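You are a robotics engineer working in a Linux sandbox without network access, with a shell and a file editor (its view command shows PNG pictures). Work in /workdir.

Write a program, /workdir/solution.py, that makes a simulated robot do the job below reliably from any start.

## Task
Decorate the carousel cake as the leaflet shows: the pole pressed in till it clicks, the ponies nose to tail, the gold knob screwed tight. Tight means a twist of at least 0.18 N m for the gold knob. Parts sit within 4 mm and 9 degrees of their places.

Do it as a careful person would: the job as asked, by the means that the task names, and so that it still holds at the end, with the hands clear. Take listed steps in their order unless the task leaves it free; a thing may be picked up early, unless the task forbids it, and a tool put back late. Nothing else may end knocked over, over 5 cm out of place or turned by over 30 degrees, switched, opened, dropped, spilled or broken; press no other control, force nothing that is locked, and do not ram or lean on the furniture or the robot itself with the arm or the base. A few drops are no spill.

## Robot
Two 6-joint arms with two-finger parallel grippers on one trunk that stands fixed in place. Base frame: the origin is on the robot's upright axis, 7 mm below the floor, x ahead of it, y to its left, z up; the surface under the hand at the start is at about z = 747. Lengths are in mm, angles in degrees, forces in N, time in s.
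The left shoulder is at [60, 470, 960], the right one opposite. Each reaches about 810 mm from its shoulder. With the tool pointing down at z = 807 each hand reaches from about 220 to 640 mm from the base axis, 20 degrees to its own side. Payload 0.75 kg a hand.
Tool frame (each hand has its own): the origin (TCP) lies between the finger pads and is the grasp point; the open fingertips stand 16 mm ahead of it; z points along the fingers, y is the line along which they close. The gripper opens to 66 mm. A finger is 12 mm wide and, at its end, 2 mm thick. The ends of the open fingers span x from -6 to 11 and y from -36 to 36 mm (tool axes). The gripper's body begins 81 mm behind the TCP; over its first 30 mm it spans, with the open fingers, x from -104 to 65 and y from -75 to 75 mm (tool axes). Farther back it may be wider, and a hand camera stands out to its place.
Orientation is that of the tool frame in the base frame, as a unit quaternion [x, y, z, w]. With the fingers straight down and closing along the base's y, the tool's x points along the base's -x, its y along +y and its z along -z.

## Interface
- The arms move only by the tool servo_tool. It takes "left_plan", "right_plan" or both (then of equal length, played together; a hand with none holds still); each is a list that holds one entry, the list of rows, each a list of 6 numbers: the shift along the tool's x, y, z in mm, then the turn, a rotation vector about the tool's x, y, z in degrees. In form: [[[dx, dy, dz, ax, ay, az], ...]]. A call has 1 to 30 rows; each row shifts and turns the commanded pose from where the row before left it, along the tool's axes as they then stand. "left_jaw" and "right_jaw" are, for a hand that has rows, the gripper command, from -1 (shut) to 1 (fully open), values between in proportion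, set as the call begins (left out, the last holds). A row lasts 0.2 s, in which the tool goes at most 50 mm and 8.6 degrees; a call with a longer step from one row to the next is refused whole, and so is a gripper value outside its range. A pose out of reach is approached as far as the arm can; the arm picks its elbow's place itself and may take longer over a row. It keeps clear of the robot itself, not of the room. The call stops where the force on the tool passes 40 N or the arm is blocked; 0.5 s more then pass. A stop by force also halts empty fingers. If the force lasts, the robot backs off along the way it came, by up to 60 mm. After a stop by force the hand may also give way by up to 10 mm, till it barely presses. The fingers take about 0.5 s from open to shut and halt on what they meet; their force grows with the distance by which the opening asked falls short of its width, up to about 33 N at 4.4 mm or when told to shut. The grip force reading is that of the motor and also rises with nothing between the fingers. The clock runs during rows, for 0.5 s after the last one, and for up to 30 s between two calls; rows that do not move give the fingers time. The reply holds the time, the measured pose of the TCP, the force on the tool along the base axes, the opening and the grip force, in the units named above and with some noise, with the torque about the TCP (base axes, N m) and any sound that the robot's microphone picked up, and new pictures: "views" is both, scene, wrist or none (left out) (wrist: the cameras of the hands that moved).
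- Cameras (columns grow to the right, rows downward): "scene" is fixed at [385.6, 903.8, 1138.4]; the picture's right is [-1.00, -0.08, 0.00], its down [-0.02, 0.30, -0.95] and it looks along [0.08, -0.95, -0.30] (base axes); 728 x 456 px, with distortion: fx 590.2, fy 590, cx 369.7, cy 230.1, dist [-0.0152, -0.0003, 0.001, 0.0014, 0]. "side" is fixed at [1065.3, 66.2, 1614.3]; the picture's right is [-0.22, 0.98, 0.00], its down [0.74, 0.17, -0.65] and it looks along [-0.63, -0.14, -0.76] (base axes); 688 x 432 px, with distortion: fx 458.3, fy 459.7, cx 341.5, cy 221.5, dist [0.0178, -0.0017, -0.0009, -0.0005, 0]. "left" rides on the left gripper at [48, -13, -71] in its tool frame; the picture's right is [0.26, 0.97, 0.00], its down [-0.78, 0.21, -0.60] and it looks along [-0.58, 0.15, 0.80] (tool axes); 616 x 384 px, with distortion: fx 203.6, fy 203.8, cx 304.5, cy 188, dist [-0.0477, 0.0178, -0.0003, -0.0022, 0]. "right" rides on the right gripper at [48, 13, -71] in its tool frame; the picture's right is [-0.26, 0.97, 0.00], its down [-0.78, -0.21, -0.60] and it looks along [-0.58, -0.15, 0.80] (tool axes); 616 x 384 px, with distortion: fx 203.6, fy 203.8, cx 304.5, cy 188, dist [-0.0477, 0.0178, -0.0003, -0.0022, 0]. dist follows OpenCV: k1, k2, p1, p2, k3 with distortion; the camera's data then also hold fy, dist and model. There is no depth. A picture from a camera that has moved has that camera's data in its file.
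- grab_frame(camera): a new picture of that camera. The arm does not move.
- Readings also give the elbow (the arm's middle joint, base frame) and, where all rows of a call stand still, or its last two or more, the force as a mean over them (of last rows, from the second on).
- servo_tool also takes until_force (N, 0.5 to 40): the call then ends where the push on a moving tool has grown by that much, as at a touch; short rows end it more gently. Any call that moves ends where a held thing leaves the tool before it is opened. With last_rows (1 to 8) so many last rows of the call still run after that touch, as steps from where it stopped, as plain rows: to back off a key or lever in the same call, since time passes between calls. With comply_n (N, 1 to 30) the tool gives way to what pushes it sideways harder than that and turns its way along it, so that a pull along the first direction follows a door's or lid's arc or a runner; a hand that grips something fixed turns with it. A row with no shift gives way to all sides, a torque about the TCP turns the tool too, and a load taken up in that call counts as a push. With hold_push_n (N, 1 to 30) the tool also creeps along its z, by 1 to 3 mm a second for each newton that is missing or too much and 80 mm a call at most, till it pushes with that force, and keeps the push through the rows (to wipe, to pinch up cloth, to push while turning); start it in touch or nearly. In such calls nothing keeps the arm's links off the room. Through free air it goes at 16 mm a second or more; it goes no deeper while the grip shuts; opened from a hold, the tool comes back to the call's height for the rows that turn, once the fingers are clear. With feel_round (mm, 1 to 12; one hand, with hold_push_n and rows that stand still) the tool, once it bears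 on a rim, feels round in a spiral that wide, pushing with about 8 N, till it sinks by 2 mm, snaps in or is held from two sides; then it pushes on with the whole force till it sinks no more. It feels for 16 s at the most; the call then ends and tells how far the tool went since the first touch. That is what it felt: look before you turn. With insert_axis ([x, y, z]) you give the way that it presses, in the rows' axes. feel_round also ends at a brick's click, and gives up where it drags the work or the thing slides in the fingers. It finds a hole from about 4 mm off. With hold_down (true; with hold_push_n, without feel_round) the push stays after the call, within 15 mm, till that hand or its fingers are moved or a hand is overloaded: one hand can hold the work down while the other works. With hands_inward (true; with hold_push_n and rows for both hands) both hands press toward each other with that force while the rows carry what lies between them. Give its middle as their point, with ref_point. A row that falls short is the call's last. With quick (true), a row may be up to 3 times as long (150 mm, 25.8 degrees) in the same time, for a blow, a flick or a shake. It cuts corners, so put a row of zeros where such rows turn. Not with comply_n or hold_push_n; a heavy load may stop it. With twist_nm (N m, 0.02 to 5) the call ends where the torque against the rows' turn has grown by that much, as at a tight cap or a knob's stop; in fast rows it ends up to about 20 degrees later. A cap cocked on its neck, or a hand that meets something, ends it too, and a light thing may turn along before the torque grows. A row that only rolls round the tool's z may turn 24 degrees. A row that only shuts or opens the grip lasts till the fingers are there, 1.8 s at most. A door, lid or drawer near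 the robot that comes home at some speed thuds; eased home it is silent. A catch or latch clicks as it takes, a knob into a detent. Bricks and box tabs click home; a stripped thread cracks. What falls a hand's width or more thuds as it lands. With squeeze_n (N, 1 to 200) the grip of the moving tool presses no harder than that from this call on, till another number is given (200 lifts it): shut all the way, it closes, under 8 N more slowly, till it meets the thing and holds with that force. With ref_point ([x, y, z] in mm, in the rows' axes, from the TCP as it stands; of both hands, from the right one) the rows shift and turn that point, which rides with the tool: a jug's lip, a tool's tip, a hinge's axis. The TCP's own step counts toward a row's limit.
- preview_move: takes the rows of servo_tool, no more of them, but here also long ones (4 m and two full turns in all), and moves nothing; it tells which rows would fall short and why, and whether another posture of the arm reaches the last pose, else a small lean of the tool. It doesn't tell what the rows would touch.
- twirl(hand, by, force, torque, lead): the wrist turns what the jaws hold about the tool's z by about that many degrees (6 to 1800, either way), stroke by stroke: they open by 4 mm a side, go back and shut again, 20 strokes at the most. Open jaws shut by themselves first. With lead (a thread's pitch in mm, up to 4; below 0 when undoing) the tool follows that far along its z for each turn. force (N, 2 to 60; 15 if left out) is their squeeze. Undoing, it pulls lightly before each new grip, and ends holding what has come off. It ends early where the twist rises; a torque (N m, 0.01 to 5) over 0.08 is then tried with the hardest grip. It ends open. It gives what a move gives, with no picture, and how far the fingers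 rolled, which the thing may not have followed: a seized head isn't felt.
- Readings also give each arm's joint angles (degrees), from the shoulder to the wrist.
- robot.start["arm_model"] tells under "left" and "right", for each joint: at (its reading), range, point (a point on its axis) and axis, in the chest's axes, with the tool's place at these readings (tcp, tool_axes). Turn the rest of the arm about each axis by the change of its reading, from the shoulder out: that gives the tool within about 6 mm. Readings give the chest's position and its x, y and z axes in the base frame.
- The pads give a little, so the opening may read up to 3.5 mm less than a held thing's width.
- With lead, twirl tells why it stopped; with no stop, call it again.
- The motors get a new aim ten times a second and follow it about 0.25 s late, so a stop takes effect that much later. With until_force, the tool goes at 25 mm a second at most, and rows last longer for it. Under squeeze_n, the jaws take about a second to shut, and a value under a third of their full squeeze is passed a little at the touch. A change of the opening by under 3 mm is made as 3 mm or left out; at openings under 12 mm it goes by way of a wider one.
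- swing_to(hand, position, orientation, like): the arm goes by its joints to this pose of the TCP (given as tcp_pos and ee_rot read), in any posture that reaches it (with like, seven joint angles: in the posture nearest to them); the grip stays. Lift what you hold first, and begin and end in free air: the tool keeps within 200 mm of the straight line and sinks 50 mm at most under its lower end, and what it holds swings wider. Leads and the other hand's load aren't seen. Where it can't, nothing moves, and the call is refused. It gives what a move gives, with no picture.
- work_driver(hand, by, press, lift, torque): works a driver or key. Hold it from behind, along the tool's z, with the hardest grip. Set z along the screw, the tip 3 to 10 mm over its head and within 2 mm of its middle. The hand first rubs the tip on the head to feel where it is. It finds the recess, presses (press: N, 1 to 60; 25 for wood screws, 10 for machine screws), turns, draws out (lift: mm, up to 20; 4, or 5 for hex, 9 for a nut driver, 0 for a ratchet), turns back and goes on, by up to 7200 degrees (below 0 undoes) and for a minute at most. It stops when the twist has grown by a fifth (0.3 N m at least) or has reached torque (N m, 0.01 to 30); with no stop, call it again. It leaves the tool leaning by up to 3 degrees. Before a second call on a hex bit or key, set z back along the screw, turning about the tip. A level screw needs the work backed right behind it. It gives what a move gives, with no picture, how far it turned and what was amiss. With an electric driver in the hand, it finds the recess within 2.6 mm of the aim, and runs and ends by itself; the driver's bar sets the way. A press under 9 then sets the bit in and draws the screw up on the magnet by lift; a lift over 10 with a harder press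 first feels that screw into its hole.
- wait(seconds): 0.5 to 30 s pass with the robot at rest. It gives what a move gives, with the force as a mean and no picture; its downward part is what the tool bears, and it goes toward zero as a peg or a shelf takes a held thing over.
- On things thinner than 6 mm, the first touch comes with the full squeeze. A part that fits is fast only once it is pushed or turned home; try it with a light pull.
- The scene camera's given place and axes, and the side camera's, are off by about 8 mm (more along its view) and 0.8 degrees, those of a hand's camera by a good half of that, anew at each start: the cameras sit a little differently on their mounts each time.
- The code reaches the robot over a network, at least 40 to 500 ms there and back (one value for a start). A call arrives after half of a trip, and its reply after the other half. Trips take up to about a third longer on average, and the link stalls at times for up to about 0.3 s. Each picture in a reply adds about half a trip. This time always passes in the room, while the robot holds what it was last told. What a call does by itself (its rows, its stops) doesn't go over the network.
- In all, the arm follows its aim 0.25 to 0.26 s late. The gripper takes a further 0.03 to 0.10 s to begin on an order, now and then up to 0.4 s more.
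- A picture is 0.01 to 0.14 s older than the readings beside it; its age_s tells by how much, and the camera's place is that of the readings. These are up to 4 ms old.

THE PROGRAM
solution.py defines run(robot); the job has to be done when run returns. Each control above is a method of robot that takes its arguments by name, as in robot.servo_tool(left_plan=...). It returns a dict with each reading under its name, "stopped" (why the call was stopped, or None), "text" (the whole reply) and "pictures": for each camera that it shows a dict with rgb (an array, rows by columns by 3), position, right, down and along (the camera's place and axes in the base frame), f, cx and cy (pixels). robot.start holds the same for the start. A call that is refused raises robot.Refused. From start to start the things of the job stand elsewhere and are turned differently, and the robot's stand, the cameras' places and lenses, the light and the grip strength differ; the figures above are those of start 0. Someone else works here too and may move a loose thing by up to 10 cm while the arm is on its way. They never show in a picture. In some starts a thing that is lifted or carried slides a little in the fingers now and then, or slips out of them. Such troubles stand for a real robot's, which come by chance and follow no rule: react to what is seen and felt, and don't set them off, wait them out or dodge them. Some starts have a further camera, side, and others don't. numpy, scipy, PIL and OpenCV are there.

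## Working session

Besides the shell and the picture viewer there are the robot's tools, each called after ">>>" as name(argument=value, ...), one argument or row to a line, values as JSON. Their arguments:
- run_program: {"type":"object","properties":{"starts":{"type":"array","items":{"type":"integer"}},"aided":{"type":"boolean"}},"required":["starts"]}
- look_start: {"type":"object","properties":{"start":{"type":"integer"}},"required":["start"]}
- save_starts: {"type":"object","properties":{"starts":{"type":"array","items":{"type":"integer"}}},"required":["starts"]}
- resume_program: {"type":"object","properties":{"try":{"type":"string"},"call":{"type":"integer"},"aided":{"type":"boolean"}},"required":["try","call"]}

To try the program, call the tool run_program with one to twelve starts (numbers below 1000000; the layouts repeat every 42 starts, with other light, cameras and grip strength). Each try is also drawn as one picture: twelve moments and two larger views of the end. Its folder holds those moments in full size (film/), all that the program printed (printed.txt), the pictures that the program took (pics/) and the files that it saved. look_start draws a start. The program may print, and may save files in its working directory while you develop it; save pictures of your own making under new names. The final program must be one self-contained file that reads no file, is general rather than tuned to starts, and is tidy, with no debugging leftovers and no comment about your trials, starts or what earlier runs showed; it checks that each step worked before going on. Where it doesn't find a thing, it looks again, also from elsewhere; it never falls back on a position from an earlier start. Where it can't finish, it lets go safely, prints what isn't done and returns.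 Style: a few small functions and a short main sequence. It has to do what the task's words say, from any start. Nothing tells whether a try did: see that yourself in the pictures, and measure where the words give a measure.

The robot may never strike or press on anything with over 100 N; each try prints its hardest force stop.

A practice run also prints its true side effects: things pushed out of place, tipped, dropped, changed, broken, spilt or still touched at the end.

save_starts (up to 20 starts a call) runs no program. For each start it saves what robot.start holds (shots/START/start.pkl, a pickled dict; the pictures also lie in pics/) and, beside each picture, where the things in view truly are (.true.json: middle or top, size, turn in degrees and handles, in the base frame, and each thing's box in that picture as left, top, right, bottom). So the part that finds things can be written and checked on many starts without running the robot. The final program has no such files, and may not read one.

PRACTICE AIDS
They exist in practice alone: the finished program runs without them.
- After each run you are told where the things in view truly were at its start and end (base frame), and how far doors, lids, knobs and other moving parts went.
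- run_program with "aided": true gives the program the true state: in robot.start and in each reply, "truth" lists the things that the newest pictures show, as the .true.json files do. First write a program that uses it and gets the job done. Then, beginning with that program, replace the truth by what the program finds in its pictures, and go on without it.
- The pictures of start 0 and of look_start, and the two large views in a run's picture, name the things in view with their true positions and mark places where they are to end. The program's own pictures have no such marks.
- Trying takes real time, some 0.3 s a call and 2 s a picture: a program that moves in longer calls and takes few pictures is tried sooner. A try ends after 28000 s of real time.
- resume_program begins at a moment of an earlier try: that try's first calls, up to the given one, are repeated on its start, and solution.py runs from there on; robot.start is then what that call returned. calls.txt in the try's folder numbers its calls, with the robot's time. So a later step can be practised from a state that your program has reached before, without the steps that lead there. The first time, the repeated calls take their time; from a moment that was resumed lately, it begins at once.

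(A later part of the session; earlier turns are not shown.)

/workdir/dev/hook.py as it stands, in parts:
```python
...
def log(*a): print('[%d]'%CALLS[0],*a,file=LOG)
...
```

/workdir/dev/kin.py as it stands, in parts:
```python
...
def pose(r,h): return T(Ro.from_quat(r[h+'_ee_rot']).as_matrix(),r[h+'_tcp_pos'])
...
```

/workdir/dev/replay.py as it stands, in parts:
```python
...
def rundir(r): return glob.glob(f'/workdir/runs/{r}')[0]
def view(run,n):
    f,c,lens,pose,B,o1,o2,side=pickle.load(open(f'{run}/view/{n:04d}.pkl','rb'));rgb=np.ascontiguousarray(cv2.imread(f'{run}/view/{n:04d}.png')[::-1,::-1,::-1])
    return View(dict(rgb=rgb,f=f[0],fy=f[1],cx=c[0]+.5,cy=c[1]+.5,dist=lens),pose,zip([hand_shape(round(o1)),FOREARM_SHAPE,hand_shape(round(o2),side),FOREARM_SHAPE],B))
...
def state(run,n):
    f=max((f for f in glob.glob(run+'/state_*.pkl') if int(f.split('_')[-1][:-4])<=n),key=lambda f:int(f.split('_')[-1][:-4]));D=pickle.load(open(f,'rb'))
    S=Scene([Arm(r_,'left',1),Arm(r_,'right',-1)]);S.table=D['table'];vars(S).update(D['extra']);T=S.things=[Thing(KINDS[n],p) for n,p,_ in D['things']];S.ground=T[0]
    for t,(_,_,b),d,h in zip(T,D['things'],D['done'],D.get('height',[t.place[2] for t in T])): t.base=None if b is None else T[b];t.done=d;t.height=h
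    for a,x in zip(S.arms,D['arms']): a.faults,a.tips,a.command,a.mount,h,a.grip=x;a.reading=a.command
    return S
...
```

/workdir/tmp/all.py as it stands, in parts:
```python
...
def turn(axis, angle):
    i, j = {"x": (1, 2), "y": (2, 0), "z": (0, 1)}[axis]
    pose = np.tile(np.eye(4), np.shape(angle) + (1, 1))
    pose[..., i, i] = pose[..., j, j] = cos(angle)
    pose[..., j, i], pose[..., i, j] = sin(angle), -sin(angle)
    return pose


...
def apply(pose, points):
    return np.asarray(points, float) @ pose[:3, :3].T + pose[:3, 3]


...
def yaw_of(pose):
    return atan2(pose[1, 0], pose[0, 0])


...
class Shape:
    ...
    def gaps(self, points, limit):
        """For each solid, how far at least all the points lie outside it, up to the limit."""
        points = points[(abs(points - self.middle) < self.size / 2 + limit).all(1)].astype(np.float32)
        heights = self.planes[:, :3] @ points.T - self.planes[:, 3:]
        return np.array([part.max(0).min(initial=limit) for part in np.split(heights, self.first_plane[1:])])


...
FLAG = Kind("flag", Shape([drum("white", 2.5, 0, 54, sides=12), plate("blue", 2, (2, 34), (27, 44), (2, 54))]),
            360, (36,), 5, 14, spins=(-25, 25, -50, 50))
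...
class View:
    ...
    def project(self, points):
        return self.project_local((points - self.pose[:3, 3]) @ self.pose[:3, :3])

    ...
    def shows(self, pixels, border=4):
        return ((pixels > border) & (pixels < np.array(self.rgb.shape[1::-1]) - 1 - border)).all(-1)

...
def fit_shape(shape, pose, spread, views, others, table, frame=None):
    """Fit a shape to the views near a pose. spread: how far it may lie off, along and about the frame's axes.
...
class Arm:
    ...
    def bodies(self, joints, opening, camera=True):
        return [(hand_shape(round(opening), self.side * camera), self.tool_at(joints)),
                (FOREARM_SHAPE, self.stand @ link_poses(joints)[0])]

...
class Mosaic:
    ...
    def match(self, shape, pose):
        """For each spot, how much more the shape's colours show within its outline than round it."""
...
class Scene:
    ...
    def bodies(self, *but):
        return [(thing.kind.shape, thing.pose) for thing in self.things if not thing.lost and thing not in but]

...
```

>>> run_program(
  starts=[84,86,103,104,105,106,107,108,110,111,112],
)

```text
start 84: the program ran to its end; ended at 1923 s after 1108 calls; force stops 0; side effects: none; picture: runs/050_start84/film.png
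truly, at the start (base frame, mm): carousel ring cake middle [463.0, 12.0, 777.0], turned -93.0 degrees; carousel deck middle [540.0, 260.0, 741.0], turned -80.0 degrees; carousel barrel middle [664.0, -274.0, 768.0], turned -166.0 degrees; white sugar pony middle [557.0, -197.0, 777.0], turned -99.0 degrees; pink sugar pony middle [490.0, -266.0, 777.0], turned -99.0 degrees; white sugar pony middle [534.0, -352.0, 777.0], turned -99.0 degrees; pink sugar pony middle [545.0, -274.0, 777.0], turned -98.0 degrees; white sugar pony middle [478.0, -343.0, 777.0], turned -99.0 degrees; pink sugar pony middle [501.0, -189.0, 777.0], turned -99.0 degrees; striped canopy middle [345.0, 285.0, 750.0], turned -89.0 degrees; blue flag middle [564.0, 381.0, 764.0], turned -89.0 degrees; pink meringue middle [281.0, 133.0, 747.0], turned 30.0 degrees; yellow meringue middle [293.0, -310.0, 747.0], turned 137.0 degrees; pink meringue middle [275.0, -403.0, 747.0], turned -35.0 degrees; yellow meringue middle [417.0, -240.0, 747.0], turned -134.0 degrees; pink meringue middle [381.0, -177.0, 747.0], turned -171.0 degrees
truly, at the end (base frame, mm): carousel ring cake middle [426.0, 11.0, 777.0], turned -94.0 degrees; carousel deck middle [426.0, 11.0, 843.0], turned -169.0 degrees; carousel barrel middle [426.0, 11.0, 886.0], turned -150.0 degrees; white sugar pony middle [413.0, -44.0, 878.0], turned -17.0 degrees; pink sugar pony middle [440.0, 66.0, 878.0], turned 159.0 degrees; white sugar pony middle [387.0, 55.0, 878.0], turned -139.0 degrees; pink sugar pony middle [467.0, -28.0, 878.0], turned 40.0 degrees; white sugar pony middle [481.0, 27.0, 878.0], turned 99.0 degrees; pink sugar pony middle [376.0, -4.0, 878.0], turned -79.0 degrees; striped canopy middle [426.0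, 11.0, 940.0], turned 71.0 degrees; blue flag middle [426.0, -4.0, 997.0], turned -92.0 degrees; pink meringue middle [310.0, -29.0, 759.0], turned 175.0 degrees; yellow meringue middle [537.0, -43.0, 759.0], turned 140.0 degrees; pink meringue middle [466.0, -105.0, 759.0], turned -48.0 degrees; yellow meringue middle [372.0, -99.0, 759.0], turned -34.0 degrees; pink meringue middle [542.0, 52.0, 759.0], turned 79.0 degrees
Looking again: the pink meringue is not where it should be.
The cake is decorated.

start 86: the program ran to its end; ended at 1715 s after 935 calls; force stops 0; side effects: none; picture: runs/050_start86/film.png
truly, at the start (base frame, mm): carousel ring cake middle [473.0, -195.0, 779.0], turned -96.0 degrees; carousel deck middle [583.0, 57.0, 742.0], turned -83.0 degrees; carousel barrel middle [594.0, -609.0, 770.0], turned -31.0 degrees; white sugar pony middle [520.0, -405.0, 779.0], turned -92.0 degrees; pink sugar pony middle [461.0, -480.0, 779.0], turned -92.0 degrees; white sugar pony middle [514.0, -560.0, 779.0], turned -92.0 degrees; pink sugar pony middle [517.0, -482.0, 779.0], turned -92.0 degrees; white sugar pony middle [458.0, -558.0, 779.0], turned -92.0 degrees; pink sugar pony middle [464.0, -402.0, 779.0], turned -92.0 degrees; striped canopy middle [380.0, 114.0, 752.0], turned -81.0 degrees; blue flag middle [579.0, 192.0, 766.0], turned -113.0 degrees; pink meringue middle [294.0, -380.0, 748.0], turned -116.0 degrees; yellow meringue middle [288.0, -90.0, 748.0], turned 157.0 degrees; pink meringue middle [436.0, -684.0, 748.0], turned -103.0 degrees; yellow meringue middle [346.0, -403.0, 748.0], turned 100.0 degrees; pink meringue middle [490.0, -687.0, 748.0], turned 95.0 degrees
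truly, at the end (base frame, mm): carousel ring cake middle [452.0, -168.0, 779.0], turned -98.0 degrees; carousel deck middle [452.0, -168.0, 845.0], turned -155.0 degrees; carousel barrel middle [452.0, -168.0, 888.0], turned -20.0 degrees; white sugar pony middle [453.0, -225.0, 880.0], turned -7.0 degrees; pink sugar pony middle [455.0, -110.0, 880.0], turned 172.0 degrees; white sugar pony middle [412.0, -138.0, 880.0], turned -121.0 degrees; pink sugar pony middle [404.0, -197.0, 880.0], turned -65.0 degrees; white sugar pony middle [501.0, -139.0, 880.0], turned 114.0 degrees; pink sugar pony middle [497.0, -193.0, 880.0], turned 56.0 degrees; striped canopy middle [452.0, -168.0, 942.0], turned -142.0 degrees; blue flag middle [451.0, -183.0, 999.0], turned -96.0 degrees; pink meringue middle [333.0, -200.0, 760.0], turned 103.0 degrees; yellow meringue middle [390.0, -274.0, 760.0], turned 67.0 degrees; pink meringue middle [482.0, -287.0, 760.0], turned 135.0 degrees; yellow meringue middle [557.0, -231.0, 760.0], turned -14.0 degrees; pink meringue middle [421.0, -49.0, 760.0], turned 110.0 degrees
The cake is decorated.

start 103: the program ran to its end; ended at 1511 s after 888 calls; force stops 0; side effects: none; picture: runs/050_start103/film.png
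truly, at the start (base frame, mm): carousel ring cake middle [429.0, -101.0, 786.0], turned -92.0 degrees; carousel deck middle [529.0, 144.0, 750.0], turned -84.0 degrees; carousel barrel middle [420.0, -284.0, 777.0], turned 30.0 degrees; white sugar pony middle [542.0, -307.0, 786.0], turned -93.0 degrees; pink sugar pony middle [483.0, -382.0, 786.0], turned -93.0 degrees; white sugar pony middle [535.0, -463.0, 786.0], turned -93.0 degrees; pink sugar pony middle [538.0, -385.0, 786.0], turned -93.0 degrees; white sugar pony middle [479.0, -460.0, 786.0], turned -93.0 degrees; pink sugar pony middle [486.0, -304.0, 786.0], turned -93.0 degrees; striped canopy middle [339.0, 200.0, 759.0], turned -91.0 degrees; blue flag middle [572.0, 296.0, 773.0], turned -114.0 degrees; pink meringue middle [295.0, -516.0, 756.0], turned 71.0 degrees; yellow meringue middle [301.0, -287.0, 756.0], turned 110.0 degrees; pink meringue middle [252.0, -191.0, 756.0], turned 67.0 degrees; yellow meringue middle [418.0, -420.0, 756.0], turned -99.0 degrees; pink meringue middle [428.0, -576.0, 756.0], turned 175.0 degrees
truly, at the end (base frame, mm): carousel ring cake middle [406.0, -74.0, 786.0], turned -93.0 degrees; carousel deck middle [407.0, -73.0, 852.0], turned -160.0 degrees; carousel barrel middle [406.0, -74.0, 895.0], turned 37.0 degrees; white sugar pony middle [401.0, -130.0, 887.0], turned -12.0 degrees; pink sugar pony middle [419.0, -23.0, 887.0], turned 171.0 degrees; white sugar pony middle [369.0, -42.0, 887.0], turned -125.0 degrees; pink sugar pony middle [355.0, -97.0, 887.0], turned -71.0 degrees; white sugar pony middle [462.0, -53.0, 887.0], turned 110.0 degrees; pink sugar pony middle [449.0, -103.0, 887.0], turned 49.0 degrees; striped canopy middle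 [406.0, -73.0, 949.0], turned -53.0 degrees; blue flag middle [413.0, -87.0, 1006.0], turned -61.0 degrees; pink meringue middle [446.0, -190.0, 768.0], turned -44.0 degrees; yellow meringue middle [353.0, -184.0, 768.0], turned -111.0 degrees; pink meringue middle [290.0, -115.0, 768.0], turned -72.0 degrees; yellow meringue middle [517.0, -127.0, 768.0], turned -29.0 degrees; pink meringue middle [364.0, 42.0, 768.0], turned -39.0 degrees
The cake is decorated.

start 104: the program ran to its end; ended at 2108 s after 1049 calls; force stops 0; side effects: none; picture: runs/050_start104/film.png
truly, at the start (base frame, mm): carousel ring cake middle [483.0, 9.0, 780.0], turned -86.0 degrees; carousel deck middle [537.0, 263.0, 744.0], turned -74.0 degrees; carousel barrel middle [296.0, -151.0, 771.0], turned -173.0 degrees; white sugar pony middle [543.0, -210.0, 780.0], turned -91.0 degrees; pink sugar pony middle [485.0, -287.0, 780.0], turned -91.0 degrees; white sugar pony middle [539.0, -366.0, 780.0], turned -91.0 degrees; pink sugar pony middle [541.0, -288.0, 780.0], turned -91.0 degrees; white sugar pony middle [483.0, -365.0, 780.0], turned -91.0 degrees; pink sugar pony middle [487.0, -209.0, 780.0], turned -91.0 degrees; striped canopy middle [334.0, 255.0, 753.0], turned -87.0 degrees; blue flag middle [499.0, 389.0, 767.0], turned -114.0 degrees; pink meringue middle [347.0, -230.0, 750.0], turned 68.0 degrees; yellow meringue middle [622.0, -219.0, 750.0], turned -74.0 degrees; pink meringue middle [616.0, -382.0, 750.0], turned 148.0 degrees; yellow meringue middle [434.0, -427.0, 750.0], turned 25.0 degrees; pink meringue middle [310.0, -285.0, 750.0], turned 145.0 degrees
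truly, at the end (base frame, mm): carousel ring cake middle [445.0, 3.0, 780.0], turned -84.0 degrees; carousel deck middle [445.0, 3.0, 846.0], turned -37.0 degrees; carousel barrel middle [445.0, 3.0, 889.0], turned 28.0 degrees; white sugar pony middle [400.0, 30.0, 881.0], turned -123.0 degrees; pink sugar pony middle [493.0, -26.0, 881.0], turned 56.0 degrees; white sugar pony middle [443.0, -53.0, 881.0], turned -7.0 degrees; pink sugar pony middle [399.0, -22.0, 881.0], turned -66.0 degrees; white sugar pony middle [495.0, 30.0, 881.0], turned 109.0 degrees; pink sugar pony middle [446.0, 60.0, 881.0], turned 174.0 degrees; striped canopy middle [445.0, 3.0, 943.0], turned 128.0 degrees; blue flag middle [446.0, -12.0, 1000.0], turned -84.0 degrees; pink meringue middle [338.0, -56.0, 762.0], turned -70.0 degrees; yellow meringue middle [328.0, 37.0, 762.0], turned -135.0 degrees; pink meringue middle [502.0, -105.0, 762.0], turned -146.0 degrees; yellow meringue middle [479.0, 121.0, 762.0], turned -135.0 degrees; pink meringue middle [551.0, 61.0, 762.0], turned 11.0 degrees
The cake is decorated.

start 105: the program ran to its end; ended at 2066 s after 1050 calls; force stops 0; side effects: none; picture: runs/050_start105/film.png
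truly, at the start (base frame, mm): carousel ring cake middle [448.0, -73.0, 776.0], turned -91.0 degrees; carousel deck middle [533.0, 174.0, 739.0], turned -93.0 degrees; carousel barrel middle [411.0, -545.0, 767.0], turned 78.0 degrees; white sugar pony middle [534.0, -279.0, 776.0], turned -94.0 degrees; pink sugar pony middle [473.0, -353.0, 776.0], turned -94.0 degrees; white sugar pony middle [524.0, -434.0, 776.0], turned -94.0 degrees; pink sugar pony middle [529.0, -356.0, 776.0], turned -94.0 degrees; white sugar pony middle [468.0, -431.0, 776.0], turned -94.0 degrees; pink sugar pony middle [478.0, -275.0, 776.0], turned -94.0 degrees; striped canopy middle [340.0, 193.0, 749.0], turned -88.0 degrees; blue flag middle [658.0, 336.0, 762.0], turned -65.0 degrees; pink meringue middle [296.0, -244.0, 745.0], turned -83.0 degrees; yellow meringue middle [384.0, -304.0, 745.0], turned -87.0 degrees; pink meringue middle [396.0, -398.0, 745.0], turned -137.0 degrees; yellow meringue middle [685.0, -274.0, 745.0], turned -164.0 degrees; pink meringue middle [333.0, -326.0, 745.0], turned -111.0 degrees
truly, at the end (base frame, mm): carousel ring cake middle [422.0, -50.0, 776.0], turned -90.0 degrees; carousel deck middle [422.0, -50.0, 841.0], turned -100.0 degrees; carousel barrel middle [422.0, -50.0, 885.0], turned -16.0 degrees; white sugar pony middle [418.0, -102.0, 876.0], turned -10.0 degrees; pink sugar pony middle [426.0, 6.0, 876.0], turned 167.0 degrees; white sugar pony middle [375.0, -18.0, 876.0], turned -127.0 degrees; pink sugar pony middle [375.0, -73.0, 876.0], turned -69.0 degrees; white sugar pony middle [468.0, -28.0, 876.0], turned 114.0 degrees; pink sugar pony middle [468.0, -83.0, 876.0], turned 49.0 degrees; striped canopy middle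 [422.0, -50.0, 939.0], turned 127.0 degrees; blue flag middle [426.0, -65.0, 996.0], turned -74.0 degrees; pink meringue middle [309.0, -98.0, 757.0], turned 144.0 degrees; yellow meringue middle [536.0, -97.0, 757.0], turned 144.0 degrees; pink meringue middle [469.0, -164.0, 757.0], turned -159.0 degrees; yellow meringue middle [308.0, -4.0, 757.0], turned 151.0 degrees; pink meringue middle [536.0, -3.0, 757.0], turned -126.0 degrees
Looking again: the barrel does not go into its place.
The cake is decorated.

start 106: the program ran to its end; ended at 1629 s after 936 calls; force stops 0; side effects: none; picture: runs/050_start106/film.png
truly, at the start (base frame, mm): carousel ring cake middle [489.0, -128.0, 778.0], turned -89.0 degrees; carousel deck middle [552.0, 119.0, 741.0], turned -80.0 degrees; carousel barrel middle [434.0, -485.0, 769.0], turned 117.0 degrees; white sugar pony middle [617.0, -337.0, 778.0], turned -100.0 degrees; pink sugar pony middle [548.0, -404.0, 778.0], turned -100.0 degrees; white sugar pony middle [589.0, -490.0, 778.0], turned -100.0 degrees; pink sugar pony middle [603.0, -414.0, 778.0], turned -100.0 degrees; white sugar pony middle [534.0, -480.0, 778.0], turned -100.0 degrees; pink sugar pony middle [562.0, -327.0, 778.0], turned -100.0 degrees; striped canopy middle [352.0, 168.0, 751.0], turned -86.0 degrees; blue flag middle [570.0, 253.0, 764.0], turned -86.0 degrees; pink meringue middle [352.0, -406.0, 747.0], turned 88.0 degrees; yellow meringue middle [325.0, -304.0, 747.0], turned -17.0 degrees; pink meringue middle [460.0, -328.0, 747.0], turned 18.0 degrees; yellow meringue middle [389.0, -310.0, 747.0], turned 61.0 degrees; pink meringue middle [270.0, -509.0, 747.0], turned -47.0 degrees
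truly, at the end (base frame, mm): carousel ring cake middle [459.0, -104.0, 778.0], turned -92.0 degrees; carousel deck middle [459.0, -103.0, 843.0], turned -95.0 degrees; carousel barrel middle [459.0, -104.0, 887.0], turned 34.0 degrees; white sugar pony middle [460.0, -160.0, 879.0], turned -6.0 degrees; pink sugar pony middle [464.0, -45.0, 879.0], turned 174.0 degrees; white sugar pony middle [419.0, -76.0, 879.0], turned -122.0 degrees; pink sugar pony middle [410.0, -132.0, 879.0], turned -65.0 degrees; white sugar pony middle [508.0, -75.0, 879.0], turned 111.0 degrees; pink sugar pony middle [505.0, -129.0, 879.0], turned 53.0 degrees; striped canopy middle [459.0, -103.0, 941.0], turned 127.0 degrees; blue flag middle [463.0, -118.0, 998.0], turned -74.0 degrees; pink meringue middle [575.0, -61.0, 759.0], turned 68.0 degrees; yellow meringue middle [407.0, -215.0, 759.0], turned -86.0 degrees; pink meringue middle [343.0, -146.0, 759.0], turned 126.0 degrees; yellow meringue middle [571.0, -155.0, 759.0], turned 79.0 degrees; pink meringue middle [500.0, -219.0, 759.0], turned 168.0 degrees
The cake is decorated.

start 107: the program ran to its end; ended at 2215 s after 1381 calls; force stops 0; side effects: none; picture: runs/050_start107/film.png
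truly, at the start (base frame, mm): carousel ring cake middle [493.0, 9.0, 778.0], turned -90.0 degrees; carousel deck middle [569.0, 276.0, 742.0], turned -178.0 degrees; carousel barrel middle [307.0, -133.0, 769.0], turned 57.0 degrees; white sugar pony middle [595.0, -196.0, 778.0], turned -87.0 degrees; pink sugar pony middle [543.0, -277.0, 778.0], turned -87.0 degrees; white sugar pony middle [602.0, -352.0, 778.0], turned -87.0 degrees; pink sugar pony middle [599.0, -274.0, 778.0], turned -87.0 degrees; white sugar pony middle [546.0, -355.0, 778.0], turned -87.0 degrees; pink sugar pony middle [539.0, -199.0, 778.0], turned -87.0 degrees; striped canopy middle [366.0, 383.0, 751.0], turned -167.0 degrees; blue flag middle [606.0, 388.0, 765.0], turned -86.0 degrees; pink meringue middle [670.0, -181.0, 748.0], turned 125.0 degrees; yellow meringue middle [383.0, -321.0, 748.0], turned 12.0 degrees; pink meringue middle [717.0, -309.0, 748.0], turned 142.0 degrees; yellow meringue middle [552.0, -493.0, 748.0], turned 101.0 degrees; pink meringue middle [372.0, -246.0, 748.0], turned 104.0 degrees
truly, at the end (base frame, mm): carousel ring cake middle [466.0, 13.0, 778.0], turned -95.0 degrees; carousel deck middle [466.0, 13.0, 844.0], turned 72.0 degrees; carousel barrel middle [466.0, 13.0, 887.0], turned -105.0 degrees; white sugar pony middle [455.0, -38.0, 879.0], turned -19.0 degrees; pink sugar pony middle [487.0, 66.0, 879.0], turned 161.0 degrees; white sugar pony middle [432.0, 49.0, 879.0], turned -137.0 degrees; pink sugar pony middle [417.0, -3.0, 879.0], turned -78.0 degrees; white sugar pony middle [520.0, 30.0, 879.0], turned 101.0 degrees; pink sugar pony middle [508.0, -25.0, 879.0], turned 45.0 degrees; striped canopy middle [466.0,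 13.0, 941.0], turned -99.0 degrees; blue flag middle [465.0, -2.0, 998.0], turned -92.0 degrees; pink meringue middle [502.0, -103.0, 760.0], turned -153.0 degrees; yellow meringue middle [573.0, -42.0, 760.0], turned -101.0 degrees; pink meringue middle [428.0, 130.0, 760.0], turned -27.0 degrees; yellow meringue middle [358.0, 69.0, 760.0], turned 30.0 degrees; pink meringue middle [583.0, 50.0, 760.0], turned -89.0 degrees
Looking again: the white pony does not go into its place.
Looking again: the left arm stopped in row 5 (left hand): the held thing left the tool; the commanded pose is now the measured one.
The cake is decorated.

start 108: the program ran to its end; ended at 649 s after 322 calls; force stops 0; side effects: none; picture: runs/050_start108/film.png
truly, at the start (base frame, mm): carousel ring cake middle [503.0, 16.0, 783.0], turned -94.0 degrees; carousel deck middle [637.0, 260.0, 746.0], turned -94.0 degrees; carousel barrel middle [400.0, -378.0, 774.0], turned 107.0 degrees; white sugar pony middle [601.0, -210.0, 783.0], turned -106.0 degrees; pink sugar pony middle [526.0, -269.0, 783.0], turned -106.0 degrees; white sugar pony middle [558.0, -360.0, 783.0], turned -106.0 degrees; pink sugar pony middle [580.0, -285.0, 783.0], turned -106.0 degrees; white sugar pony middle [504.0, -344.0, 783.0], turned -106.0 degrees; pink sugar pony middle [547.0, -194.0, 783.0], turned -106.0 degrees; striped canopy middle [417.0, 277.0, 756.0], turned -101.0 degrees; blue flag middle [694.0, 423.0, 770.0], turned -70.0 degrees; pink meringue middle [389.0, -174.0, 752.0], turned 2.0 degrees; yellow meringue middle [293.0, -382.0, 752.0], turned -5.0 degrees; pink meringue middle [448.0, -291.0, 752.0], turned 168.0 degrees; yellow meringue middle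 [445.0, -208.0, 752.0], turned 71.0 degrees; pink meringue middle [407.0, -260.0, 752.0], turned 105.0 degrees
truly, at the end (base frame, mm): carousel ring cake middle [347.0, 3.0, 783.0], turned -94.0 degrees; carousel deck middle [637.0, 260.0, 746.0], turned -94.0 degrees; carousel barrel middle [400.0, -378.0, 774.0], turned 107.0 degrees; white sugar pony middle [601.0, -210.0, 783.0], turned -106.0 degrees; pink sugar pony middle [526.0, -269.0, 783.0], turned -106.0 degrees; white sugar pony middle [558.0, -360.0, 783.0], turned -106.0 degrees; pink sugar pony middle [580.0, -285.0, 783.0], turned -106.0 degrees; white sugar pony middle [504.0, -344.0, 783.0], turned -106.0 degrees; pink sugar pony middle [547.0, -194.0, 783.0], turned -106.0 degrees; striped canopy middle [417.0, 277.0, 756.0], turned -101.0 degrees; blue flag middle [694.0, 423.0, 770.0], turned -70.0 degrees; pink meringue middle [206.0, -49.0, 58.0], turned 50.0 degrees; yellow meringue middle [297.0, -452.0, 752.0], turned -7.0 degrees; pink meringue middle [448.0, -291.0, 752.0], turned 168.0 degrees; yellow meringue middle [292.0, -106.0, 764.0], turned 172.0 degrees; pink meringue middle [407.0, -260.0, 752.0], turned 105.0 degrees
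Looking again: the yellow meringue is not where it should be.
Stopped: the pink meringue is nowhere to be seen. Not done: set meringues, set pole, set deck, set barrel, set ponies, set canopy, screw knob, tighten knob, set flag, recheck meringues

start 110: the program ran to its end; ended at 1636 s after 875 calls; force stops 0; side effects: none; picture: runs/050_start110/film.png
truly, at the start (base frame, mm): carousel ring cake middle [429.0, -144.0, 776.0], turned -82.0 degrees; carousel deck middle [460.0, 126.0, 739.0], turned -85.0 degrees; carousel barrel middle [661.0, -419.0, 767.0], turned 16.0 degrees; white sugar pony middle [542.0, -332.0, 776.0], turned -85.0 degrees; pink sugar pony middle [493.0, -415.0, 776.0], turned -85.0 degrees; white sugar pony middle [557.0, -488.0, 776.0], turned -85.0 degrees; pink sugar pony middle [549.0, -410.0, 776.0], turned -85.0 degrees; white sugar pony middle [501.0, -493.0, 776.0], turned -85.0 degrees; pink sugar pony middle [486.0, -338.0, 776.0], turned -85.0 degrees; striped canopy middle [275.0, 94.0, 749.0], turned -80.0 degrees; blue flag middle [460.0, 255.0, 763.0], turned -91.0 degrees; pink meringue middle [350.0, -430.0, 745.0], turned 54.0 degrees; yellow meringue middle [285.0, -370.0, 745.0], turned 13.0 degrees; pink meringue middle [351.0, -332.0, 745.0], turned -63.0 degrees; yellow meringue middle [701.0, -352.0, 745.0], turned -71.0 degrees; pink meringue middle [439.0, -600.0, 745.0], turned 75.0 degrees
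truly, at the end (base frame, mm): carousel ring cake middle [405.0, -115.0, 776.0], turned -82.0 degrees; carousel deck middle [405.0, -114.0, 842.0], turned 159.0 degrees; carousel barrel middle [406.0, -114.0, 885.0], turned 37.0 degrees; white sugar pony middle [419.0, -169.0, 877.0], turned 8.0 degrees; pink sugar pony middle [392.0, -60.0, 877.0], turned -170.0 degrees; white sugar pony middle [355.0, -101.0, 877.0], turned -109.0 degrees; pink sugar pony middle [368.0, -151.0, 877.0], turned -51.0 degrees; white sugar pony middle [446.0, -75.0, 877.0], turned 129.0 degrees; pink sugar pony middle [455.0, -128.0, 877.0], turned 68.0 degrees; striped canopy middle [405.0, -114.0, 939.0], turned 10.0 degrees; blue flag middle [407.0, -130.0, 996.0], turned -82.0 degrees; pink meringue middle [512.0, -53.0, 757.0], turned 45.0 degrees; yellow meringue middle [374.0, -234.0, 757.0], turned -32.0 degrees; pink meringue middle [299.0, -177.0, 757.0], turned 49.0 degrees; yellow meringue middle [287.0, -84.0, 757.0], turned -86.0 degrees; pink meringue middle [345.0, -8.0, 757.0], turned 154.0 degrees
The cake is decorated.

start 111: the program ran to its end; ended at 1740 s after 991 calls; force stops 0; side effects: none; picture: runs/050_start111/film.png
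truly, at the start (base frame, mm): carousel ring cake middle [500.0, -103.0, 783.0], turned -89.0 degrees; carousel deck middle [570.0, 146.0, 746.0], turned -83.0 degrees; carousel barrel middle [353.0, -608.0, 774.0], turned 33.0 degrees; white sugar pony middle [549.0, -306.0, 783.0], turned -91.0 degrees; pink sugar pony middle [493.0, -384.0, 783.0], turned -91.0 degrees; white sugar pony middle [548.0, -462.0, 783.0], turned -91.0 degrees; pink sugar pony middle [548.0, -384.0, 783.0], turned -91.0 degrees; white sugar pony middle [492.0, -462.0, 783.0], turned -91.0 degrees; pink sugar pony middle [493.0, -306.0, 783.0], turned -91.0 degrees; striped canopy middle [346.0, 188.0, 756.0], turned -65.0 degrees; blue flag middle [631.0, 291.0, 769.0], turned -88.0 degrees; pink meringue middle [265.0, -429.0, 752.0], turned -102.0 degrees; yellow meringue middle [437.0, -362.0, 752.0], turned -134.0 degrees; pink meringue middle [660.0, -508.0, 752.0], turned 76.0 degrees; yellow meringue middle [428.0, -505.0, 752.0], turned -24.0 degrees; pink meringue middle [404.0, -554.0, 752.0], turned -136.0 degrees
truly, at the end (base frame, mm): carousel ring cake middle [470.0, -85.0, 783.0], turned -91.0 degrees; carousel deck middle [469.0, -85.0, 848.0], turned -76.0 degrees; carousel barrel middle [469.0, -85.0, 892.0], turned -30.0 degrees; white sugar pony middle [487.0, -134.0, 883.0], turned 13.0 degrees; pink sugar pony middle [452.0, -36.0, 883.0], turned -167.0 degrees; white sugar pony middle [419.0, -76.0, 883.0], turned -106.0 degrees; pink sugar pony middle [432.0, -128.0, 883.0], turned -47.0 degrees; white sugar pony middle [507.0, -43.0, 883.0], turned 132.0 degrees; pink sugar pony middle [525.0, -96.0, 883.0], turned 70.0 degrees; striped canopy middle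 [470.0, -86.0, 946.0], turned 6.0 degrees; blue flag middle [477.0, -98.0, 1003.0], turned -60.0 degrees; pink meringue middle [355.0, -131.0, 764.0], turned 36.0 degrees; yellow meringue middle [583.0, -134.0, 764.0], turned 52.0 degrees; pink meringue middle [425.0, 29.0, 764.0], turned -44.0 degrees; yellow meringue middle [519.0, 28.0, 764.0], turned -8.0 degrees; pink meringue middle [514.0, -200.0, 764.0], turned 103.0 degrees
The cake is decorated.

start 112: the program ran to its end; ended at 2527 s after 1222 calls; force stops 1, the hardest at 48 N; side effects: none; picture: runs/050_start112/film.png
truly, at the start (base frame, mm): carousel ring cake middle [525.0, -13.0, 778.0], turned -92.0 degrees; carousel deck middle [603.0, 234.0, 742.0], turned -80.0 degrees; carousel barrel middle [484.0, -489.0, 769.0], turned -6.0 degrees; white sugar pony middle [616.0, -223.0, 778.0], turned -86.0 degrees; pink sugar pony middle [566.0, -305.0, 778.0], turned -86.0 degrees; white sugar pony middle [627.0, -379.0, 778.0], turned -86.0 degrees; pink sugar pony middle [622.0, -301.0, 778.0], turned -86.0 degrees; white sugar pony middle [571.0, -383.0, 778.0], turned -86.0 degrees; pink sugar pony middle [560.0, -227.0, 778.0], turned -86.0 degrees; striped canopy middle [414.0, 248.0, 752.0], turned -86.0 degrees; blue flag middle [584.0, 369.0, 765.0], turned -86.0 degrees; pink meringue middle [697.0, -152.0, 748.0], turned 28.0 degrees; yellow meringue middle [542.0, -468.0, 748.0], turned -161.0 degrees; pink meringue middle [367.0, -230.0, 748.0], turned 71.0 degrees; yellow meringue middle [342.0, -166.0, 748.0], turned 12.0 degrees; pink meringue middle [433.0, -237.0, 748.0], turned -118.0 degrees
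truly, at the end (base frame, mm): carousel ring cake middle [492.0, 4.0, 778.0], turned -92.0 degrees; carousel deck middle [491.0, 4.0, 844.0], turned -85.0 degrees; carousel barrel middle [492.0, 4.0, 888.0], turned -84.0 degrees; white sugar pony middle [501.0, -47.0, 879.0], turned 6.0 degrees; pink sugar pony middle [481.0, 60.0, 879.0], turned -176.0 degrees; white sugar pony middle [438.0, 23.0, 879.0], turned -114.0 degrees; pink sugar pony middle [450.0, -32.0, 879.0], turned -54.0 degrees; white sugar pony middle [531.0, 38.0, 879.0], turned 127.0 degrees; pink sugar pony middle [540.0, -13.0, 879.0], turned 66.0 degrees; striped canopy middle [492.0, 5.0, 941.0], turned 142.0 degrees; blue flag middle [493.0, -10.0, 999.0], turned -83.0 degrees; pink meringue middle [535.0, -111.0, 760.0], turned 102.0 degrees; yellow meringue middle [379.0, 54.0, 760.0], turned -36.0 degrees; pink meringue middle [377.0, -39.0, 760.0], turned -168.0 degrees; yellow meringue middle [441.0, -107.0, 760.0], turned -85.0 degrees; pink meringue middle [607.0, 48.0, 760.0], turned 96.0 degrees
Looking again: the pink meringue is not where it should be.
Looking again: the right arm stopped in row 3 (right hand): the force on the tool passed its limit at 48 N (the readings are from after the stop); the commanded pose is now the measured one.
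The cake is decorated.
```

```bash
cd /workdir; for s in 103 105 106 111 110 112; do echo "== $s"; n=$(grep "PLAN flag" runs/050_start$s/log.txt | head -1 | sed 's/^\[\([0-9]*\).*/\1/'); ./lg "050*start$s" $n 2000 zzz | grep "flag\|swivel" | sed 's/dtilt [0-9.]* //; s/locate //' | cut -c1-125; done
```

```text
== 103
[822] PLAN flag 2 cost 3.5 left lean 42 h 43 from [583. 303. 747.] to knob [406. -78. 981.] turn 24
[825] flag 1 seen 0.9 d [1.1 -0.7 0.5] at [584.1 302.2 747.3] tilt 3.1 yaw -117.2
[836] flag 1 seen 0.9 d [1.3 -0.7 0.4] at [409.1 -77.2 1004.3] tilt 1.4 yaw -93.0
[843] flag 1 seen 0.8 d [-0.1 0.2 -0.] at [406.1 -77.9 982.6] tilt 0.8 yaw -93.5
[846] flag 1 seen 0.7 d [1.2 -2.1 1.3] at [407.2 -79.9 982.6] tilt 0.4 yaw -93.3
[846] moved flag [2.1 1.1 1.2 0.1 0.3 0.4]
[846] DONE flag [2.0 1.3 1.1 -0.6 1.1 0.4]
== 105
[983] PLAN flag 2 cost 3.3 left lean 35 h 43 from [647. 345. 733.] to knob [420. -54. 967.] turn -24
[986] flag 1 seen 0.9 d [1.0 0.6 0.2] at [648.4 345.4 733.0] tilt 4.4 yaw -66.0
[995] flag 1 seen 0.9 d [2.1 -1.3 0.4] at [423.8 -54.3 994.5] tilt 1.1 yaw -89.3
[1005] flag 1 seen 0.8 d [-0.2 -0.1 0.] at [419.2 -53.7 968.1] tilt 1.1 yaw -89.7
[1008] flag 1 seen 0.7 d [0.2 -1.0 0.4] at [418.8 -53.2 967.3] tilt 0.9 yaw -90.4
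[1008] moved flag [-0.3 -0.8 0.4 0.8 0.4 -0.7]
[1008] DONE flag [1.0 0.2 -0.4 0.7 1. -0.7]
== 106
[866] PLAN flag 2 cost 3.7 left lean 56 h 43 from [561. 265. 739.] to knob [454. -106. 973.] turn -5
[869] flag 1 seen 0.6 d [-1.0 -0.9 -0.1] at [560.0 263.7 739.1] tilt 4.0 yaw -87.7
[880] flag 1 seen 0.9 d [0.8 -0.7 0.3] at [456.7 -105.3 998.8] tilt 0.9 yaw -92.0
[891] flag 1 seen 0.8 d [-0.1 0.2 -0.] at [454.1 -106.4 973.9] tilt 1.1 yaw -91.8
[894] flag 1 seen 0.7 d [-0.4 -0.4 0.7] at [453.9 -106.6 973.7] tilt 1.2 yaw -88.4
[894] moved flag [0.2 -0.3 0.3 1.0 -0.4 3.0]
[894] DONE flag [0.4 -0.3 0.7 0.7 0.5 3.0]
== 111
[921] PLAN flag 2 cost 3.6 left lean 49 h 43 from [629. 309. 744.] to knob [472. -82. 978.] turn -4
[924] flag 1 seen 0.9 d [1.2 1.6 0.0] at [630.0 310.2 743.9] tilt 3.6 yaw -88.7
[932] flag 1 seen 0.9 d [3. -0.1 0.5] at [474.7 -83.4 1004.6] tilt 1.0 yaw -89.5
[946] flag 1 seen 0.8 d [-0.1 0.1 -0.1] at [472.5 -81.1 979.4] tilt 0.9 yaw -90.6
[949] flag 1 seen 0.8 d [0.0 -0.1 0.1] at [471.9 -80.8 978.1] tilt 2.1 yaw -90.4
[949] moved flag [-1.5 0.1 0.2 1.7 -1.0 0.2]
[949] DONE flag [0.1 0.0 -0.2 0.4 0.4 0.2]
== 110
[810] PLAN flag 2 cost 3.4 left lean 49 h 43 from [458. 274. 735.] to knob [410. -109. 969.] turn 8
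[813] flag 1 seen 0.8 d [3.2 -0.4 0.3] at [460.8 273.2 735.7] tilt 2.1 yaw -92.9
[820] flag 1 seen 0.9 d [2.0 -0.9 0.5] at [411.4 -110.1 991.3] tilt 1.6 yaw -81.1
[830] flag 1 seen 0.8 d [-0.1 0.1 -0.] at [408.9 -109.4 969.9] tilt 1.3 yaw -81.1
[833] flag 1 seen 0.9 d [0.2 -1.1 1.1] at [408.9 -110.3 969.9] tilt 1.5 yaw -81.8
[833] moved flag [1.3 -1.0 1.4 1.3 -0.7 -0.4]
[833] DONE flag [1.1 0.1 0.7 0.8 0.7 -0.4]
== 112
[1155] PLAN flag 2 cost 3.3 left lean 42 h 43 from [578. 383. 737.] to knob [489. 5. 972.] turn -4
[1157] flag 1 seen 0.6 d [0.1 -1.4 0.3] at [578.5 381.7 736.7] tilt 3.3 yaw -89.0
[1165] flag 1 seen 0.9 d [0.4 0.6 0.0] at [490.7 5.3 997.5] tilt 1.8 yaw -92.4
[1177] flag 1 seen 0.8 d [-0.2 0.2 -0.] at [488.6 5.4 972.2] tilt 0.8 yaw -92.3
[1180] flag 1 seen 0.6 d [0.5 -0.4 0.3] at [488.7 6.3 971.9] tilt 1.4 yaw -87.6
[1180] moved flag [-0.9 -0.2 0.2 1. -0.9 4.2]
[1180] DONE flag [0.4 0.5 -0.4 0.7 0.5 4.1]
```

```bash
cd /workdir && for r in runs/049* runs/050*; do echo -n "${r#runs/} "; grep "locate flag" $r/log.txt | tail -2 | sed 's/.*seen \([0-9.]*\).*tilt \([0-9.]*\) yaw \(.*\)/\1 t\2 y\3/' | tr '\n' '|'; echo; done
cat > tmp/fl.py <<'E'
import sys,re;sys.path.insert(0,'.')
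from dev.replay import *
rows=[]
for r in sys.argv[1:]:
    run=rundir(r);n=[int(m[1]) for l in open(run+'/log.txt') if (m:=re.match(r'\[(\d+)\] DONE flag',l))][0];S=state(run,n);f=S[FLAG];I=[];o=[]
    T=dict((int(l.split()[0]),float(l.split()[1])) for l in open(run+'/calls.txt'))
    for k in sorted(int(os.path.basename(x)[:4]) for x in glob.glob(run+'/view/*.pkl')):
        if k<n: continue
        v=view(run,k);p=apply(f.pose,[0,0,35]);c=v.project(p)
        if v.shows(c,15):
            F=[fit_shape(FLAG.shape,f.pose@turn('z',s),[2,2,1,1,1,6],[v],S.bodies(f),S.table) for s in (0,25,-25)];q,s=max(F,key=lambda x:x[1])
            hand=min(sh.gaps(apply(inv(ps)@f.pose,FLAG.shape.cloud),300).min() for sh,ps in v.blockers)
            if s>.5: o.append('%ds:%.0f(h%.0f)'%(T[k]-T[n],yaw_of(q),hand))
    print(r,*o)
E
python tmp/fl.py '050*103' '050*105' '050*106' '050*111' '050*110'
```

```text
049_start56 0.71 t2.6 y-93.8|0.88 t4.9 y-100.0|
049_start59 0.73 t1.9 y-84.7|0.79 t3.3 y-83.8|
049_start84 0.94 t3.4 y-90.0|0.95 t3.8 y-89.3|
049_start85 0.90 t1.0 y-88.4|0.92 t5.1 y-88.8|
049_start86 0.93 t6.0 y-112.4|0.94 t6.6 y-112.4|
049_start87 0.54 t0.5 y-86.2|0.86 t5.3 y-80.4|
049_start88 0.69 t1.5 y-93.9|0.92 t4.8 y-92.5|
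049_start89 0.69 t2.3 y-97.7|0.91 t6.2 y-99.9|
050_start103 0.79 t0.4 y-93.3|0.86 t5.2 y-62.5|
050_start104 0.47 t1.4 y-85.8|0.89 t4.5 y-87.8|
050_start105 0.71 t0.9 y-90.4|0.90 t4.0 y-74.4|
050_start106 0.75 t1.2 y-88.4|0.91 t6.1 y-72.4|
050_start107 0.87 t2.8 y-94.4|0.90 t4.8 y-97.9|
050_start108 0.96 t3.2 y-70.9|0.96 t2.8 y-70.9|
050_start110 0.93 t1.5 y-81.8|0.93 t4.7 y-84.0|
050_start111 0.88 t2.1 y-90.4|0.94 t6.6 y-59.5|
050_start112 0.69 t1.4 y-87.6|0.91 t7.1 y-81.8|
050_start84 0.86 t1.5 y-93.0|0.91 t5.1 y-95.9|
050_start86 0.58 t1.2 y-91.7|0.85 t5.9 y-95.2|
050*103 0s:-67(h27) 12s:-59(h169) 30s:-93(h249) 39s:-82(h112) 47s:-61(h126) 62s:-64(h300) 65s:-62(h219)
050*105 0s:-73(h26) 15s:-67(h149) 33s:-90(h300) 37s:-65(h248) 47s:-87(h122) 57s:-91(h145) 74s:-65(h300) 78s:-80(h252)
050*106 0s:-64(h26) 14s:-89(h181) 30s:-88(h262) 42s:-86(h153) 45s:-84(h147) 47s:-75(h79) 51s:-71(h123) 67s:-88(h300) 70s:-88(h241)
050*111 0s:-65(h20) 7s:-115(h182) 13s:-92(h158) 30s:-62(h288) 42s:-81(h157) 45s:-64(h171) 47s:-67(h87) 51s:-59(h125) 67s:-61(h300) 70s:-90(h259)
050*110 0s:-81(h25) 14s:-68(h191) 31s:-106(h259) 34s:-86(h259) 44s:-98(h117) 47s:-89(h111) 53s:-89(h129) 73s:-81(h218)
```

```bash
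cd /workdir && python - <<'E'
import glob,cv2,numpy as np
R=[]
for s,N in ((111,(924,932,946,949)),(103,(825,836,843,846)),(110,(813,820,830,833))):
    I=[]
    for n in N:
        F=sorted(glob.glob(f'runs/050_start{s}/fit/{n:04d}_*_0.jpg'));I.append(cv2.imread(F[0]))
    R.append(np.hstack(I))
cv2.imwrite('tmp/a.png',np.vstack(R))
E
```

```text
(no output)
```

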